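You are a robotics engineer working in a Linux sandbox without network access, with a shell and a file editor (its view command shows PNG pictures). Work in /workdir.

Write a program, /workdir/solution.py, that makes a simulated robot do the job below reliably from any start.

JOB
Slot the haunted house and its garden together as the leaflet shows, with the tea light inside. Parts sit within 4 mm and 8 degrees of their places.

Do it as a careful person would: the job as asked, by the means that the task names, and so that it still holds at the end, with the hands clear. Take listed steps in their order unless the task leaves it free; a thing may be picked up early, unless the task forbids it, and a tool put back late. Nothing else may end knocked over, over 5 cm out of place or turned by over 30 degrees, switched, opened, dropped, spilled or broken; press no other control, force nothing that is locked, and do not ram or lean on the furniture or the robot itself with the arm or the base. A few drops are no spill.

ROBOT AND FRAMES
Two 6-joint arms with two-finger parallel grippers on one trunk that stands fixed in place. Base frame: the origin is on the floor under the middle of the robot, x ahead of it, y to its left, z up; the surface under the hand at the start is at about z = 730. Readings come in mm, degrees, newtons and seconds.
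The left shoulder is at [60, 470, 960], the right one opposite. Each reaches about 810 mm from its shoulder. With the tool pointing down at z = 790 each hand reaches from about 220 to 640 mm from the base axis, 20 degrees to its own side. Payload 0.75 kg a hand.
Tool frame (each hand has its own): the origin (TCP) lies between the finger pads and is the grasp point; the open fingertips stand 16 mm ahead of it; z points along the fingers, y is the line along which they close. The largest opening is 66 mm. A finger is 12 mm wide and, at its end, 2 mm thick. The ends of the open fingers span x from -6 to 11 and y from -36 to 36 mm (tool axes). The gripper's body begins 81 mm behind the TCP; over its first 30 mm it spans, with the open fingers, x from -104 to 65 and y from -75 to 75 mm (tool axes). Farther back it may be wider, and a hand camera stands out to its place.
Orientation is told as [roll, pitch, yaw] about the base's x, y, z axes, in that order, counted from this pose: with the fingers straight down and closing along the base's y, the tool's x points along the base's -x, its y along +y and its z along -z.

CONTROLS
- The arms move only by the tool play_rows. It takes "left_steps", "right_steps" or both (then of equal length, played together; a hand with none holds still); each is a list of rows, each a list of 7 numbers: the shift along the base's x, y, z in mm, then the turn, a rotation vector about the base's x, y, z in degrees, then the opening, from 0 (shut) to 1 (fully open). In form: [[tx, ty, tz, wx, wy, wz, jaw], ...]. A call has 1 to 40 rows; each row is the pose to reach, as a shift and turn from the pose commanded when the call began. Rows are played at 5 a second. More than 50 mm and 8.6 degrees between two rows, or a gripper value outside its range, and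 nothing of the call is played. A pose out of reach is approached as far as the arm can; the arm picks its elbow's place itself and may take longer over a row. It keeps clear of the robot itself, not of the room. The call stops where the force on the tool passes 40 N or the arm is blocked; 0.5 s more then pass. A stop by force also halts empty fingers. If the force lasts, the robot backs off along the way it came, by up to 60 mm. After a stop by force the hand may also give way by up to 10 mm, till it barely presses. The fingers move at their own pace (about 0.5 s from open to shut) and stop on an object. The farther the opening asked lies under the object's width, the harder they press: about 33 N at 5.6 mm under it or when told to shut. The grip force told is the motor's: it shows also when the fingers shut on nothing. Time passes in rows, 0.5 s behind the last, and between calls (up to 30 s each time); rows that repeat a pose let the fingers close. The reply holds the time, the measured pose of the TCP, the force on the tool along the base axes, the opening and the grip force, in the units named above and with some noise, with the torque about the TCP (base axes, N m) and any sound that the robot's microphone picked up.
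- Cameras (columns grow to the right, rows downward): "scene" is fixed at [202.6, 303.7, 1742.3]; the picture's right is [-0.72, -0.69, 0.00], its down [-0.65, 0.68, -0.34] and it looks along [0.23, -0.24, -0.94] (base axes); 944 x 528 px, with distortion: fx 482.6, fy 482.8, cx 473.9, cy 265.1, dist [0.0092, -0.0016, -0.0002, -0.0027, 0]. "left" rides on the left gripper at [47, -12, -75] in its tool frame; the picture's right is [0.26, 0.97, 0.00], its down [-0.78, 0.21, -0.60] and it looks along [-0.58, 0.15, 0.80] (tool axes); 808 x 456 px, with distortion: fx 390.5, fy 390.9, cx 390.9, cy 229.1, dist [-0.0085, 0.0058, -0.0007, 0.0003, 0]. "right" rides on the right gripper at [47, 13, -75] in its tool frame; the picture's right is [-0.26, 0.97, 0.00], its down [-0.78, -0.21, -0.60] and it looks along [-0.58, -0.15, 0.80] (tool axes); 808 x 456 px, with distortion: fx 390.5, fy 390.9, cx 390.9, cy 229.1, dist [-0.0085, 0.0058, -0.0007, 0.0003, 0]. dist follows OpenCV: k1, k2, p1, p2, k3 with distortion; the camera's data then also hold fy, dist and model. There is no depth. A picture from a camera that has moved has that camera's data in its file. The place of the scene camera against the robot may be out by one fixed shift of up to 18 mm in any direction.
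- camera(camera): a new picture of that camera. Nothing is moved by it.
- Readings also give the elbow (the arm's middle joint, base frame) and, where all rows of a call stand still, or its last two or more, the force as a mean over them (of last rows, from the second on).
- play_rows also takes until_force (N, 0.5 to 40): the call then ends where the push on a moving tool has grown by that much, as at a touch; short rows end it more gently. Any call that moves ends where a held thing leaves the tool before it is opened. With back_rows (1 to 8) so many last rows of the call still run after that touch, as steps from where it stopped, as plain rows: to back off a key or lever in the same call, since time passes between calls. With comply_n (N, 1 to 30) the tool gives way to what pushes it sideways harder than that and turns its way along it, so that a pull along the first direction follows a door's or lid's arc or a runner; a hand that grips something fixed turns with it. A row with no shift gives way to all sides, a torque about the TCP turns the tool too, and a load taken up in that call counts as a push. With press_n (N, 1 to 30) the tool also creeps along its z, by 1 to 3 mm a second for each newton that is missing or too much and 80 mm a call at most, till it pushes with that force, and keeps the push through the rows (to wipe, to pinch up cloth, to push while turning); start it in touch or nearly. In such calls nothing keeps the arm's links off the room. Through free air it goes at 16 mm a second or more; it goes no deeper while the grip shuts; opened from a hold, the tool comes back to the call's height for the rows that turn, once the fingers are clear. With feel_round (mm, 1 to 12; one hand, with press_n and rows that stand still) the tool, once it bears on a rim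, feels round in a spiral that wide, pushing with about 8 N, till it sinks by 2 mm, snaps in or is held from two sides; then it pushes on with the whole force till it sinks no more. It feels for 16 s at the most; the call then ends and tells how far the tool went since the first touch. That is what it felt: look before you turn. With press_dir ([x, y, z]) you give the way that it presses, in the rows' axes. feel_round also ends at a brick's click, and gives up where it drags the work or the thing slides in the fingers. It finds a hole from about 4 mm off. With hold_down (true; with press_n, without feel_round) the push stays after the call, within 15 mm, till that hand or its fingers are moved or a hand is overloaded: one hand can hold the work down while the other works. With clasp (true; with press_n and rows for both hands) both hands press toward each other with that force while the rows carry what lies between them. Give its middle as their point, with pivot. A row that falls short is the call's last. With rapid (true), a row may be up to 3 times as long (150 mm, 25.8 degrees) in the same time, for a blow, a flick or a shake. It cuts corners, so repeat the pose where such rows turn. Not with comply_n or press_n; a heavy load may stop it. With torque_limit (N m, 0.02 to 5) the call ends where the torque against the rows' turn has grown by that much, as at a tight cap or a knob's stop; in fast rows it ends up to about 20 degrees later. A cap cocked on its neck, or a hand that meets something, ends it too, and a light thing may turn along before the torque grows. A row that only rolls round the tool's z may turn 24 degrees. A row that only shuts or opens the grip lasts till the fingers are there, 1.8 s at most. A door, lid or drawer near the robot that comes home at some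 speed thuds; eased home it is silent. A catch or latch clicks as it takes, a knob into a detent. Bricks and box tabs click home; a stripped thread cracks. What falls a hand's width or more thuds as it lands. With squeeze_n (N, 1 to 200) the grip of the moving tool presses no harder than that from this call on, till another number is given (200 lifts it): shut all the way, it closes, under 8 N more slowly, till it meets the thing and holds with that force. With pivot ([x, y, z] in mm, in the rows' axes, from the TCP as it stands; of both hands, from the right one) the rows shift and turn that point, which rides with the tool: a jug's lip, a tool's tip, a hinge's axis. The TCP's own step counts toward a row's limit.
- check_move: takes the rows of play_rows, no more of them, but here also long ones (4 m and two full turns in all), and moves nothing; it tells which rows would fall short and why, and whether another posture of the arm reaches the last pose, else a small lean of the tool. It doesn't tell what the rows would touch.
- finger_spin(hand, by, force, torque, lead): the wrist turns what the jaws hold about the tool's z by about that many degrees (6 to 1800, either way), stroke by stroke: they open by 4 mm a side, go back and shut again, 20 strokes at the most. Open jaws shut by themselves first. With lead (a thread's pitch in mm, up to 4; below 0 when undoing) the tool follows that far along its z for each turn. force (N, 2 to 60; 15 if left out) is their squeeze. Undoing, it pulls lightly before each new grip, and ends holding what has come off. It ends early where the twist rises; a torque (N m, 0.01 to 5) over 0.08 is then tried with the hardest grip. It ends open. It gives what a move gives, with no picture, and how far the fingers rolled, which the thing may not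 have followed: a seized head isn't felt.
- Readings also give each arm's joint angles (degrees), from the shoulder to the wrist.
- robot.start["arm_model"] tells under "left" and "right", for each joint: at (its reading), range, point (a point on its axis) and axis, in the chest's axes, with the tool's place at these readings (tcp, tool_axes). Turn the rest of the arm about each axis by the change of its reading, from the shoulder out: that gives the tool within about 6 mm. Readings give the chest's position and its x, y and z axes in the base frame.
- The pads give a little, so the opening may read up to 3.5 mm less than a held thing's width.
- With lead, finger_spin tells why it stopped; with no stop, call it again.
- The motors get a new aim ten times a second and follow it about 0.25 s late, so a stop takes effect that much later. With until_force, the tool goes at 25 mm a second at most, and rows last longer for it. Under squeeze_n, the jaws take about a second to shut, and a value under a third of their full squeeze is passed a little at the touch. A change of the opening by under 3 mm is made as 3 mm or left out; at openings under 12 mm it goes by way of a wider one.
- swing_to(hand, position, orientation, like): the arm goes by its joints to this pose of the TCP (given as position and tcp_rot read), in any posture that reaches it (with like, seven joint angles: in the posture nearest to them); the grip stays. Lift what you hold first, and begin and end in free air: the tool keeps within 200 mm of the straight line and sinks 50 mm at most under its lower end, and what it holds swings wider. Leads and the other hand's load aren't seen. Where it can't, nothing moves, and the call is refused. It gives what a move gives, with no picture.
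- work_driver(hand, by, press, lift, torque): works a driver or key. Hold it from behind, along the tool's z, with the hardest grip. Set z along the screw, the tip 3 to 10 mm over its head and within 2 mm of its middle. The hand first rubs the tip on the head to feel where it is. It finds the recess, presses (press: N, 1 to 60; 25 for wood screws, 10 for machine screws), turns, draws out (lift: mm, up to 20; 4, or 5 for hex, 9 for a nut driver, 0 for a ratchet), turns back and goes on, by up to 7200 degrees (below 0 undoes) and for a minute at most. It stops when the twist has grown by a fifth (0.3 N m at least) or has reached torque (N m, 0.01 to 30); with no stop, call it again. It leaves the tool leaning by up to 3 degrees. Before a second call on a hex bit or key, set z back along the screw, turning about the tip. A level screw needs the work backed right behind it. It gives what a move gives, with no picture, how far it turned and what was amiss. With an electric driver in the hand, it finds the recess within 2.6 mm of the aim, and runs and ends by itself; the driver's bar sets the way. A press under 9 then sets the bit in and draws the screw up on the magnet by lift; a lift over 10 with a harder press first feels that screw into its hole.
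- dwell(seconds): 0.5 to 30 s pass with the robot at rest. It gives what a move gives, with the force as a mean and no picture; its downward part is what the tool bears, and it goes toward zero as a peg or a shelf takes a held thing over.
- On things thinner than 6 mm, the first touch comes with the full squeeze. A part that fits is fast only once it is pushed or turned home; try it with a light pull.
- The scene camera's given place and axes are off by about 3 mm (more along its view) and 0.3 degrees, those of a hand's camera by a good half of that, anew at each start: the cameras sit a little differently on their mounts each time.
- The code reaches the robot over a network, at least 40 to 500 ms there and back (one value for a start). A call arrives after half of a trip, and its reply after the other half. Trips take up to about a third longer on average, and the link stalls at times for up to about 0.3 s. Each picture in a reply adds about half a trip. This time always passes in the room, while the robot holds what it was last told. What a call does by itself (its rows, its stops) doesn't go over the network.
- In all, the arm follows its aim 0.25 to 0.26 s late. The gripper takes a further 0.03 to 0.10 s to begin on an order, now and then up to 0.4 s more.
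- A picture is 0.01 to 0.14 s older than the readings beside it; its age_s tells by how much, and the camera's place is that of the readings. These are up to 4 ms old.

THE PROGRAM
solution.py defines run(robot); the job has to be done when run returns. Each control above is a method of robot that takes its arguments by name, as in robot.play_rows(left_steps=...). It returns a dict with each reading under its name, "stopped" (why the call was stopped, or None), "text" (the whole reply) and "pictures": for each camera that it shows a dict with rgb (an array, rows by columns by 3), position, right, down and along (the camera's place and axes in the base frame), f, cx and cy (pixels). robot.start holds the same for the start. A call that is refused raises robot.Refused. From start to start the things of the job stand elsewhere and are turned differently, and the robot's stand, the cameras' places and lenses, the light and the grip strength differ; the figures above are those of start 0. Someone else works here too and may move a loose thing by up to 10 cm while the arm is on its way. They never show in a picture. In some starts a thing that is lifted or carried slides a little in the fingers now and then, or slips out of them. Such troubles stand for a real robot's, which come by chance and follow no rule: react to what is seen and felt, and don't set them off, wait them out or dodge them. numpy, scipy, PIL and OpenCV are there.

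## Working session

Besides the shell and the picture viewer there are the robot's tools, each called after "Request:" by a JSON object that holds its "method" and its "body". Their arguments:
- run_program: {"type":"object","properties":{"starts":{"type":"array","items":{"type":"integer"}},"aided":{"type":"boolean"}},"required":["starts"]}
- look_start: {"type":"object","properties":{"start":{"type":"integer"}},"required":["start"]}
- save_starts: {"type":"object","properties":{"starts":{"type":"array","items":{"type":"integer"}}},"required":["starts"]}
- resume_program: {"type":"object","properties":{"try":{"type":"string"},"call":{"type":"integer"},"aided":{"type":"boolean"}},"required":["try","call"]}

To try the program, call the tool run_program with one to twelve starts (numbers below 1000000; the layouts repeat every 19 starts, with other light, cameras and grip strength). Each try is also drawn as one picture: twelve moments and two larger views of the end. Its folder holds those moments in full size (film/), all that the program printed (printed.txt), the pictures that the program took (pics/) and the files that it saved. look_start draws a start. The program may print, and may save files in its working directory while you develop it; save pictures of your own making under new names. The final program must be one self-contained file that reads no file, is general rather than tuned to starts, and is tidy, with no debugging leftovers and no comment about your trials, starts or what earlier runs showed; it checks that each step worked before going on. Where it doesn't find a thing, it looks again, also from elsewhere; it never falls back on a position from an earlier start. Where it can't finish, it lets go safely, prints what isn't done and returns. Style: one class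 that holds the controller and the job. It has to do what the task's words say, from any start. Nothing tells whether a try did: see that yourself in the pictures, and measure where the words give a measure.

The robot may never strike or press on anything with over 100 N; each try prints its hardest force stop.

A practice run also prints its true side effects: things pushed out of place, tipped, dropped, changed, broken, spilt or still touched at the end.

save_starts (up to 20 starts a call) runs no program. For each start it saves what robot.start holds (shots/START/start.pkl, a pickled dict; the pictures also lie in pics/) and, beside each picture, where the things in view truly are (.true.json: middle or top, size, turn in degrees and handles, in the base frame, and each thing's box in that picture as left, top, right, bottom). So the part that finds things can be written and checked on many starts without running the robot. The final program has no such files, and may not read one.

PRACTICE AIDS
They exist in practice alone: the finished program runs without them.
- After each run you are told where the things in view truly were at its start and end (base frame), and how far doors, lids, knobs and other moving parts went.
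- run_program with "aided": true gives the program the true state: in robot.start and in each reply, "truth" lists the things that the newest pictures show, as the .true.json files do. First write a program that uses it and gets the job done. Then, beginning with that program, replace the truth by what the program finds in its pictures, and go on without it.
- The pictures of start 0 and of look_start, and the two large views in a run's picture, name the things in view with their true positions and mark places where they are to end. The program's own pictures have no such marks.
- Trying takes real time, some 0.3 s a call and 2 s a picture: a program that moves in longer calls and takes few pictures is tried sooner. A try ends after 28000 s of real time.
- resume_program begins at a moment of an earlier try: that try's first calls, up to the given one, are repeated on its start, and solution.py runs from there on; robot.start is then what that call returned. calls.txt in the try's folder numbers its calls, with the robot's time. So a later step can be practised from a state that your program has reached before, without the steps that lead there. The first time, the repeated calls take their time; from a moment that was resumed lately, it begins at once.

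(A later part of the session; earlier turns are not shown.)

```bash
cd /workdir; wc -l src/*.py; cat src/h_job.py
```

```text
   121 src/a_geom.py
   109 src/b_arm.py
   301 src/c_shapes.py
   314 src/d_vision.py
   274 src/e_space.py
   534 src/f_job.py
   211 src/g_job.py
   514 src/h_job.py
  2378 total
    # ---- keeping track of things

    def find_slide(self, views, thing):
        """The set roof, and a thing on it, may have slid along the ridge: sees how far."""
        roof = self.named("roof")
        if self.is_set(roof) and rides_on(thing, roof):
            pose, rated = roof.local, []
            for roof.local in pose @ shift(np.outer((0, -5, 5, -10, 10, -15, 15), Y)):
                result = self.measure(views, [roof], [thing])
                rated.append((agreement(result, roof)[1] if result else 0, roof.local))
            roof.local = max(rated, key=lambda pair: pair[0])[1]

    def inspect(self, thing):
        """Whether a thing is about where it is thought to be; looks from another side if need be."""
        arm = self.idle_arm(world(thing)[:3, 3])
        anchors = [thing.parent] if self.is_set(thing) else []
        for _ in range(2):
            self.aim_at(arm, thing, anchors)
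            views = [self.look(arm)]
            self.find_slide(views, thing)
            if self.measure(views, [thing], search=24):
                return True
        return False

    def is_set(self, thing):
        return thing.parent is not None and root_of(thing) is self.base

    def seek(self, thing, reach):
        """Looks for a thing that stands by itself: round where it was, then farther out."""
        was, kind, rests = thing.local, thing.kind, thing.kind.rests
        centre = np.r_[carry(was, thing.shape.middle)[:2], self.mat]
        for view in itertools.chain(self.views_round(centre), self.survey_views(centre, reach)):
            searches = [(rests + kind.falls, self.mat - 3)]
            if thing.name not in BOARDS:
                boards = [self.base] + self.racks()
                self.measure([view], [], boards)
                nearest = min(boards, key=lambda board: length(board.local[:3, 3] - centre))
                searches += [(rests + kind.falls, nearest.local[2, 3])]
            if is_card(thing):
                searches += [([(shift(-thing.home[:3, 3]) @ thing.home, kind.key)], thing.home[2, 3])]
            for search in searches:
                if self.spot(thing, view, *search):
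                    attach(thing, self.board_under(thing) if is_card(thing) else None)
                    if self.inspect(thing):
                        return True
                thing.parent, thing.local = None, was
        return False

    def keep_track(self, thing):
        """Makes sure where a thing is. It may have been moved with its board, or by itself."""
        if self.inspect(thing):
            return
        board = root_of(thing)
        if board is not thing and (self.inspect(board) or self.seek(board, 160)):
            if self.inspect(thing):
                return
        loosen(thing)
        if not self.seek(thing, np.inf):
            raise RuntimeError(f"the {thing.name} is nowhere to be seen")

    def watch(self, arm, support):
        """Places a held part against its support, with both cameras."""
        for _ in range(3):
            views = [self.look(arm), self.look(arm.other)]
            self.find_slide(views[1:], support)
            if self.measure(views, [arm.held, support]):
                return
            self.aim_at(arm.other, arm.held, [support])
        raise RuntimeError(f"the {arm.held.name} isn't seen over the {support.name}")

    def find_in_hand(self, arm, then=None):
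        """Sees with the other camera how a part lies in the fingers; it may have swivelled."""
        part, pose = arm.held, arm.held.local
        for swivels in ([0], sorted(range(-90, 91, 15), key=abs)):
            self.aim_at(arm.other, part, then=then)
            view = self.look(arm.other)
            for part.local in turn(Y, np.array(swivels)) @ pose:
                if self.measure([view], [part], (), 30, [(part, LOOSE_PLAY), self.freedom(part)]):
                    return
            part.local = pose
        raise RuntimeError(f"the {part.name} isn't seen in the {arm.side} hand")

    def like_turn(self, part, goal):
        """Of a goal's turns in which a part looks alike, the one nearest to the part's."""
        goals = goal @ part.kind.turns
        return goals[length(step_of(inverse(goals) @ world(part))[:, 3:]).argmin()]

    def offset_from(self, part, goal):
        return step_of(inverse(self.like_turn(part, goal)) @ world(part))

    def has_entered(self, part, task):
        offset = self.offset_from(part, self.goal_of(task))
        room = 2.5 + offset[2] / 30 * bool(task.guide) + 5 * (task.name == "roof")
        return offset[2] < task.depth - 2 and length(offset[:2]) < room and length(offset[3:]) < 15

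    def sits_in_place(self, part, task):
        """Whether a part is well within its bounds, both on its support and over the base."""
        for goal in (self.goal_of(task), self.ideal_of(task)):
            offset = self.offset_from(part, goal)
            middle = carry(moved(offset), part.shape.middle) - part.shape.middle
            spin = offset[3:5] if part.name == "tea light" else offset[3:]
            if max(length(middle), length(offset[:3])) > 3.5 or offset[2] > 2 or length(spin) > 6:
                return False
        return True

    # ---- taking hold, and letting go

    def way_out(self, arm, hand, obstacles):
        """A pose near a given one that has more room, and a free straight way from it."""
        ways, lengths = unit([Z, Z - hand[:3, 2] * 1.01, -hand[:3, 2]]), np.arange(6, 80, 6)
        poses = (shift(ways[:, None] * lengths[:, None]) @ hand).reshape(-1, 4, 4)
        gaps = gaps_between(gripper(round(arm.width)), poses, obstacles, 14)
        gaps = np.where(joint_room(joints_for(arm.side, poses)) > -4, gaps, -99).reshape(3, -1)
        worth = gaps + 5 * np.sqrt(np.clip(np.minimum.accumulate(gaps, axis=1) + 1, 0, 9)) - lengths / 20
        worth += 3 * np.minimum(1, np.minimum.accumulate(gaps, axis=1))
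        return poses[worth.argmax()]

    def grip(self, arm, part, style, hold):
        """Closes the fingers on a part, with the hand at a pose in the part's frame."""
        giver = self.holder_of(part)
        self.set_opening(arm, style.opening)
        obstacles = self.obstacles(None) + (self.bodies(giver) if giver else [])
        above = inverse(world(part)) @ shift(7 * style.pinch * Z) @ world(part) @ hold
        stand_off = inverse(world(part)) @ self.way_out(arm, world(part) @ above, obstacles)
        self.travel(arm, joints_for(arm.side, world(part) @ stand_off))
        free = [(part, GIVEN_PLAY)] if giver else None
        if not self.measure([self.look(arm)], [], [part], 24, free) and not giver:
            raise RuntimeError(f"the {part.name} isn't where it was")
        poses = between(world(part) @ stand_off, world(part) @ above,
                        (0, 0, 0.1, 0.25, 0.4, 0.55, 0.7, 0.8, 0.9, 0.96, 1))
        if style.pinch:
            self.trace(arm, np.vstack([poses, straddling(world(part) @ hold, style)]), True)
            self.glide(arm, shift(-0.7 * Z) @ world(arm.hand), touching=True)
        else:
            self.trace(arm, poses)
        arm.opening, arm.style = 0, style
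        self.send(arm, [arm.command], squeeze_n=style.squeeze)
        if not self.holds_on(arm) or arm.width > style.opening - 1.5:
            self.let_go(arm, style.opening)
            raise RuntimeError(f"the {arm.side} hand missed the {part.name}")

    def holds_on(self, arm):
        return arm.width > max(0.8, arm.style.width - 7)

    def carry_off(self, arm, part, grasp):
        arm.held, arm.grip.local = part, PADS
        part.parent, part.local = arm.grip, inverse(grasp @ PADS)

    def let_go(self, arm, opening):
        """Eases off, opens the fingers and draws them clear."""
        self.glide(arm, world(arm.hand), touching=True)
        arm.held = None
        self.set_opening(arm, opening)
        obstacles = self.obstacles(None) + self.bodies(arm.other)
        self.glide(arm, self.way_out(arm, world(arm.hand), obstacles), 3)

    def stays_put(self, arm, board):
        """Whether a board is seen to lie level, rather than to hang on the part taken from it."""
        rest = board.local
        seen = self.measure([self.look(arm)], [], [board]) or self.inspect(board)
        change = step_of(inverse(rest) @ board.local)
        if change[2] > 7 or length(change[3:5]) > 2.5:
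            board.local, seen = rest, False
        return seen

    def lift(self, arm, board):
        """Lifts a gripped part; a card is rocked as it rises, lest its board come along."""
        part, hand = arm.held, world(arm.hand)
        rises = np.r_[0, 0, 0, 0, np.linspace(0.3, 13, 22), 17, 22, 27, LIFT]
        beat, size = np.arange(len(rises)) * np.pi / 3, (rises < 11) * is_card(part)
        rocking = turn(Z, 1.2 * size * np.sin(beat)) @ turn(X, size * np.sin(0.6 * beat))
        poses = shift(rises[:, None] * Z) @ world(part) @ rocking @ inverse(self.in_hand(arm))
        self.trace(arm, poses, True)
        if board and not self.stays_put(arm, board):
            self.glide(arm, hand, 2, True)
            attach(part, board)
            self.let_go(arm, arm.style.opening)
            raise RuntimeError(f"the {board.name} came along with the {part.name}")

    def drag(self, board, goal):
        """Slides the base by its rim, or a rack by one of its cards."""
        self.keep_track(board)
        handles = [board] if board is self.base else [t for t in self.things if t.parent is board]
        motion, options = goal @ inverse(board.local), []
        for handle in handles:
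            for start in self.starts(handle)[:2]:
                holds = start.twists @ start.style.grasps
                hands = world(handle) @ holds
                costs = (start.costs + awkwardness(start.arm.side, motion @ hands, LIFT)
                         + (hands[:, 2, 3] - self.mat) / 20
                         + length(hands[:, :2, 3] - board.local[:2, 3]) / 50)
                options.append((costs.min(), start.arm, handle, holds[costs.argmin()]))
        cost, arm, handle, hold = min(options, key=lambda option: option[0])
        if not np.isfinite(cost):
            raise RuntimeError(f"no hand can slide the {board.name}")
        self.grip(arm, handle, handle.kind.styles[0], hold)
        aim = world(arm.hand)
        for _ in range(2):
            start, rest = world(arm.hand), goal[:3, 3] - board.local[:3, 3]
            swing = (heading(goal[:2, 0]) - heading(board.local[:2, 0]) + 180) % 360 - 180
            if length(rest[:2]) < 5 and abs(swing) < 3:
                break
            aim = shift(rest * (1, 1, 0)) @ about(board.local[:3, 3], turn(Z, swing)) @ aim
            self.glide(arm, aim, 2.5, True)
            gone = world(arm.hand) @ inverse(start)
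            gone = shift((world(arm.hand) - start)[:3, 3] * (1, 1, 0)) @ about(start[:3, 3], turn(Z, heading(gone[:2, 0])))
            board.local = gone @ board.local
            if not self.measure([self.look(arm)], [], [board], 24):
                break
        self.let_go(arm, arm.style.opening)
        for thing in [board] + self.loose_parts():
            if gaps_between(board.shape, board.local[None], [thing])[0] < 3:
                self.keep_track(thing)

    def hand_over(self, giver, posture, take):
        taker, part = giver.other, giver.held
        self.travel(giver, posture)
        self.find_in_hand(giver, joints_for(taker.side, world(part) @ take @ BACKED_OFF))
        self.grip(taker, part, part.kind.styles[0], take)
        self.carry_off(taker, part, take)
        self.let_go(giver, giver.style.opening)

    # ---- setting a part

    def carry_through(self, arm, goal, poses):
        """Takes a held part through poses over a goal; tells how high above it the part ends."""
        self.trace(arm, goal @ poses @ inverse(self.in_hand(arm)), True)
        return (inverse(goal) @ world(arm.held))[2, 3]

    def nest(self, arm, goal, entry, attempt):
        """Works the held part's foot into its hole, by the handiest corner or by the next one."""
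        part, obstacles = arm.held, self.obstacles(arm.held) + self.bodies(arm.other)

        def cost(corner):
            poses = goal @ nesting(part.kind.peg, corner, entry)[(6, 19), :]
            hands = poses @ inverse(self.in_hand(arm))
            gap = min(gaps_between(gripper(round(arm.width)), hands, obstacles, 10).min(),
                      7 + gaps_between(part.shape, poses[:1], obstacles, 10)[0])
            lever = abs(inverse(self.in_hand(arm))[0, 3] - corner[0] * part.kind.peg.toe[0])
            return strain(joints_for(arm.side, hands)).sum() + 12 / max(0.1, gap) + lever / 30

        rated = sorted((cost(corner), corner) for corner in itertools.product((-1, 1), repeat=2))
        handy = [corner for price, corner in rated if price <= rated[0][0] + 6]
        poses = nesting(part.kind.peg, handy[attempt % len(handy)], entry, 1 + attempt / 8)
        now = inverse(goal) @ world(part)
        return self.carry_through(arm, goal, np.vstack([between(now, poses[0], (0, 0.5)), poses]))

    def feel_in(self, arm, goal, entry, width):
        """Sets the held card's tabs on their slots. Where they bear on the rim, it presses them
        on and feels round in a spiral till they sink."""
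        now = inverse(goal) @ world(arm.held)
        poses = shift(np.outer(entry + np.linspace(HOVER, -3, 14), Z))
        poses = np.vstack([between(now, poses[0], (0, 0.5)), poses])
        if self.carry_through(arm, goal, poses) > entry - 1.5:
            way = yielding_way(arm.side, arm.joints, self.in_hand(arm)[:3, 3])
            self.note(self.robot.play_rows(**{arm.side + "_steps": [[0] * 7] * 3}, press_n=4,
                                           press_dir=way.tolist(), feel_round=width))
            self.take_command(arm)
        return (inverse(goal) @ world(arm.held))[2, 3]

    def work_down(self, arm, goal, task, attempt):
        """Lowers the held part in short stretches for as long as it sinks. Where it has stuck
        before, it is eased off first and swayed."""
        rise, beat = (inverse(goal) @ world(arm.held))[2, 3], np.arange(11) * np.pi / 2
        sways = min(attempt / 2, 1.5) * np.minimum(1, np.arange(11)[::-1] / 3)
        hug, ease = world(self.base)[:3, :3] @ task.hug, min(4, task.depth / 4) * bool(attempt)
        while True:
            rises, ease = np.linspace(rise + ease - 1, max(rise - 11, -2.5), 11), 0
            poses = (shift(np.c_[sways * np.sin(beat * 0.6), sways * np.sin(beat), rises])
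                     @ shift(np.outer(np.abs(rises - 22) < 13, hug @ goal[:3, :3]))
                     @ turn(Z, 0.5 * sways * np.sin(beat * 0.75)))
            rise = self.carry_through(arm, goal, poses)
            if rises[-1] < -2 or rise > rises[-1] + 7:
                return

    def true_up(self, arm, goal):
        """Slides the roof along its ridge, by itself or by the part in its chimney."""
        aim = shift(0.5 * Z) @ world(arm.hand)
        for _ in range(5):
            self.glide(arm, aim, 1, True)
            miss = (inverse(goal) @ world(arm.held))[1, 3]
            if abs(miss) < 0.7:
                return
            aim = shift(-miss * goal[:3, 1]) @ aim

    def seat(self, arm, task):
        """Brings a held part over its place and works it home, while the other hand watches."""
        part, support, entry = arm.held, self.named(task.on), task.depth
        guide = self.named(task.guide or task.on)
        twist = self.holds(part, self.goal_of(task), self.as_held(arm), task)[arm.side].twists[0]
        entered = self.has_entered(part, task)
        if not entered:
            hover = shift((entry + HOVER) * Z) @ self.goal_of(task) @ twist
            self.travel(arm, joints_for(arm.side, hover @ inverse(self.in_hand(arm))))
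        self.aim_at(arm.other, part, [support if entered else guide])
        self.watch(arm, support if entered else guide)
        for attempt in range(6):
            goal = self.goal_of(task) @ twist
            before, entered = self.offset_from(part, goal), self.has_entered(part, task)
            if not entered and part.kind.peg and is_card(part):
                entered = self.feel_in(arm, goal, entry, min(5 + 2 * attempt, 9)) < entry - 1.5
            elif not entered and part.kind.peg:
                entered = self.nest(arm, goal, entry, attempt) < entry - 1.5
            elif not entered:
                mouth = self.like_turn(part, world(guide) @ turn(Z, 90)) if task.guide else goal
                heights = np.r_[np.arange(before[2], entry, 6), entry + np.array([8, 8, 6, 4])]
                self.carry_through(arm, mouth, shift(heights[:, None] * Z))
                entered = True
            ideal = self.like_turn(part, self.ideal_of(task))
            if entered:
                self.work_down(arm, ideal, task, attempt)
            if entered and task.slides:
                self.true_up(arm, ideal)
            self.watch(arm, support if self.has_entered(part, task) else guide)
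            offset = self.offset_from(part, self.goal_of(task))
            at_rest = abs(offset[2] - before[2]) < 0.8
            if task.slides and attempt < 3 and abs(self.offset_from(part, self.ideal_of(task))[1]) > 1.6:
                continue
            if offset[2] < (2.2 if at_rest else 1.2) and length(offset[:2]) < 2.5:
                return
        raise RuntimeError(f"the {part.name} doesn't go home")

    def stand_down(self, arm, task):
        """Stands a held solid on a level top, to wait there."""
        part, spot = arm.held, self.goal_of(task)
        spot = spot @ self.holds(part, spot, self.as_held(arm), task)[arm.side].twists[0]
        self.travel(arm, joints_for(arm.side, shift(HOVER * Z) @ spot @ inverse(self.in_hand(arm))))
        self.find_in_hand(arm)
        self.carry_through(arm, spot, shift(np.outer(np.linspace(HOVER, -5, 12), Z)))
        self.release(arm, None)

    def release(self, arm, support):
        part = arm.held
        attach(part, support)
        part.play = SLOTTED_PLAY if support else LOOSE_PLAY
        openings = (arm.style.opening, (arm.style.opening + arm.style.snug) // 2)
        roomy = [opening for opening in openings
                 if crowding(world(arm.hand)[None], LIFT, opening, self.obstacles(part))[0] < 1.5]
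        self.let_go(arm, max(roomy + [arm.style.snug]))
        if not self.measure([self.look(arm.other)], [part]):
            self.keep_track(part)

    def make_room(self, part, task, cost):
        """Slides a rack if that makes a part in it or behind it much easier to fetch."""
        rack = min(self.racks(), key=lambda rack: length((world(part) - rack.local)[:3, 3]))
        if (min(start.costs.min() for start in self.starts(part)) > 5 + 5 * lies_flat(part)
                and any(thing.parent is rack and not lies_flat(thing) for thing in self.things)):
            pose = self.best_rack_pose(rack, part, task, cost)
            if pose is not None:
                self.drag(rack, pose)
                return True
        return False

    def advance(self, part, task):
        """Does the next thing that brings a part nearer to its place."""
        plan, holder = self.plan(part, task), self.holder_of(part)
        if not holder and self.make_room(part, task, plan.cost):
            return
        if not np.isfinite(plan.cost):
            raise RuntimeError(f"no grasp takes the {part.name} to its place")
        arm, style = plan.start.arm, plan.start.style
        if not holder:
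            board, grasp = part.parent, style.grasps[plan.index]
            self.grip(arm, part, style, plan.start.twists[plan.index] @ grasp)
            self.carry_off(arm, part, grasp)
            if not (plan.way == "straight" and self.has_entered(part, task)):
                self.lift(arm, None if style.pinch else board)
        if plan.way == "handover":
            self.hand_over(arm, plan.posture, plan.take)
        elif plan.task.depth:
            self.seat(arm, plan.task)
            self.release(arm, self.named(plan.task.on))
        else:
            self.stand_down(arm, plan.task)

    def recover(self, task):
        """After a mishap: draws the hands clear, and sees what they still hold."""
        for arm in self.arms:
            part = arm.held
            if part and not self.holds_on(arm):
                loosen(part)
                low = carry(part.local, part.shape.cloud)[:, 2].min()
                arm.held, part.local = None, shift((self.mat + 2 - low) * Z) @ part.local
            if not arm.held:
                self.let_go(arm, max(arm.opening, min(FULL_OPENING, round(arm.width) + 16)))
        for arm in filter(lambda arm: arm.held, self.arms):
            low = carry(world(arm.held), arm.held.shape.cloud)[:, 2].min()
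            rise = np.clip(self.goal_of(task)[2, 3] + task.depth + LIFT - low, 1, task.depth + LIFT)
            self.glide(arm, shift(rise * Z) @ world(arm.hand), 3, True)
            self.take_command(arm)
            self.find_in_hand(arm)
            self.keep_track(self.named(task.on))

    def persist(self, action, task):
        """Repeats an action till it tells that it is done, and recovers from mishaps on the way."""
        shaken = False
        for _ in range(12):
            try:
                if shaken:
                    self.recover(task)
                shaken = False
                if action():
                    return
            except Exception as mishap:
                print(f"At the {task.name}: {mishap}.")
                shaken = True
        raise RuntimeError(f"the {task.name} doesn't get to its place")

    def set_part(self, task):
        taken = [part for number, part in self.set_parts.items() if number != task.number]
        part = max((thing for thing in self.things
                    if thing.name == task.name and not any(thing is other for other in taken)),
                   key=lambda thing: abs(world(thing)[1, 3]))

        def is_home():
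            return not self.holder_of(part) and self.sits_in_place(part, task)

        def go_on():
            if not self.holder_of(part):
                self.keep_track(part)
            if not is_home():
                self.advance(part, task)
            return is_home()

        self.persist(go_on, task)
        attach(part, self.named(task.on))
        self.set_parts[task.number] = part

    def place_base(self):
        pose = self.best_base_pose()
        if pose is not None:
            self.drag(self.base, pose)
        return True

    def check_work(self):
        """Looks the set parts over from both sides, and strikes off those that have shifted. The
        walls can't have while the roof is on them."""
        views, shifted = [], []
        for arm in self.arms:
            self.aim_at(arm, self.base)
            views.append(self.look(arm))
            self.park(arm)
        self.find_slide(views, self.named("roof"))
        for task in (task for task in LEAFLET[:0:-1] if task.number in self.set_parts):
            part = self.set_parts[task.number]
            seen = (self.measure(views, [part], search=0) and self.sits_in_place(part, task)
                    or self.inspect(part))
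            roofed = seen and task.name == "roof" and self.has_entered(part, task)
            if not (seen and self.sits_in_place(part, task) or roofed and "bat" in shifted):
                shifted.append(task.name)
                del self.set_parts[task.number]
            if roofed:
                break
        return True

    def get_ready(self):
        if not self.things:
            for arm in self.arms:
                self.take_command(arm)
            self.find_base()
        if self.mat is None:
            self.calibrate()
        self.survey()
        return True

    def assemble(self):
        """Goes through the leaflet's open steps and checks the work, in up to three rounds."""
        for _ in range(3):
            try:
                for task in LEAFLET:
                    if task.number not in self.set_parts:
                        if len(self.set_parts) == 1:
                            self.persist(self.place_base, task)
                        self.set_part(task)
            except RuntimeError as mishap:
                print(f"Looking the work over: {mishap}.")
                for arm in filter(lambda arm: arm.held, self.arms):
                    self.put_down(arm)
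            self.persist(self.check_work, LEAFLET[-1])
            if len(self.set_parts) == len(LEAFLET):
                return

    def put_down(self, arm):
        """Lays a held part on the mat, where there is room."""
        part, hand = arm.held, world(arm.hand)
        low = min(carry(world(part), part.shape.cloud)[:, 2].min(), hand[2, 3] - FINGERTIP)
        steps = grid(range(280, 520, 20), range(-400, 401, 20), [self.mat + LIFT])
        steps -= (*hand[:2, 3], low)
        joints = joints_for(arm.side, shift(steps[np.argsort(length(steps))]) @ hand)
        joints = joints[joint_room(joints) > 0]
        self.travel(arm, *joints[self.clearance(arm, joints, self.obstacles(part)) > LIFT - 8][:5])
        self.glide(arm, shift((1 - LIFT) * Z) @ world(arm.hand), 3, True)
        loosen(part)
        self.let_go(arm, arm.style.opening)

    def run(self):
        try:
            self.persist(self.get_ready, LEAFLET[0])
            self.assemble()
        except RuntimeError as mishap:
            print(f"Stopping: {mishap}.")
        for arm in self.arms:
            try:
                if arm.held:
                    self.put_down(arm)
                self.park(arm)
            except Exception as mishap:
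                print(f"The {arm.side} hand isn't clear: {mishap}.")
        undone = [task.name for task in LEAFLET if task.number not in self.set_parts]
        print("Not done: " + ", ".join(undone) + "." if undone else "All parts are in their places.")


def run(robot):
    HouseBuilder(robot).run()
```

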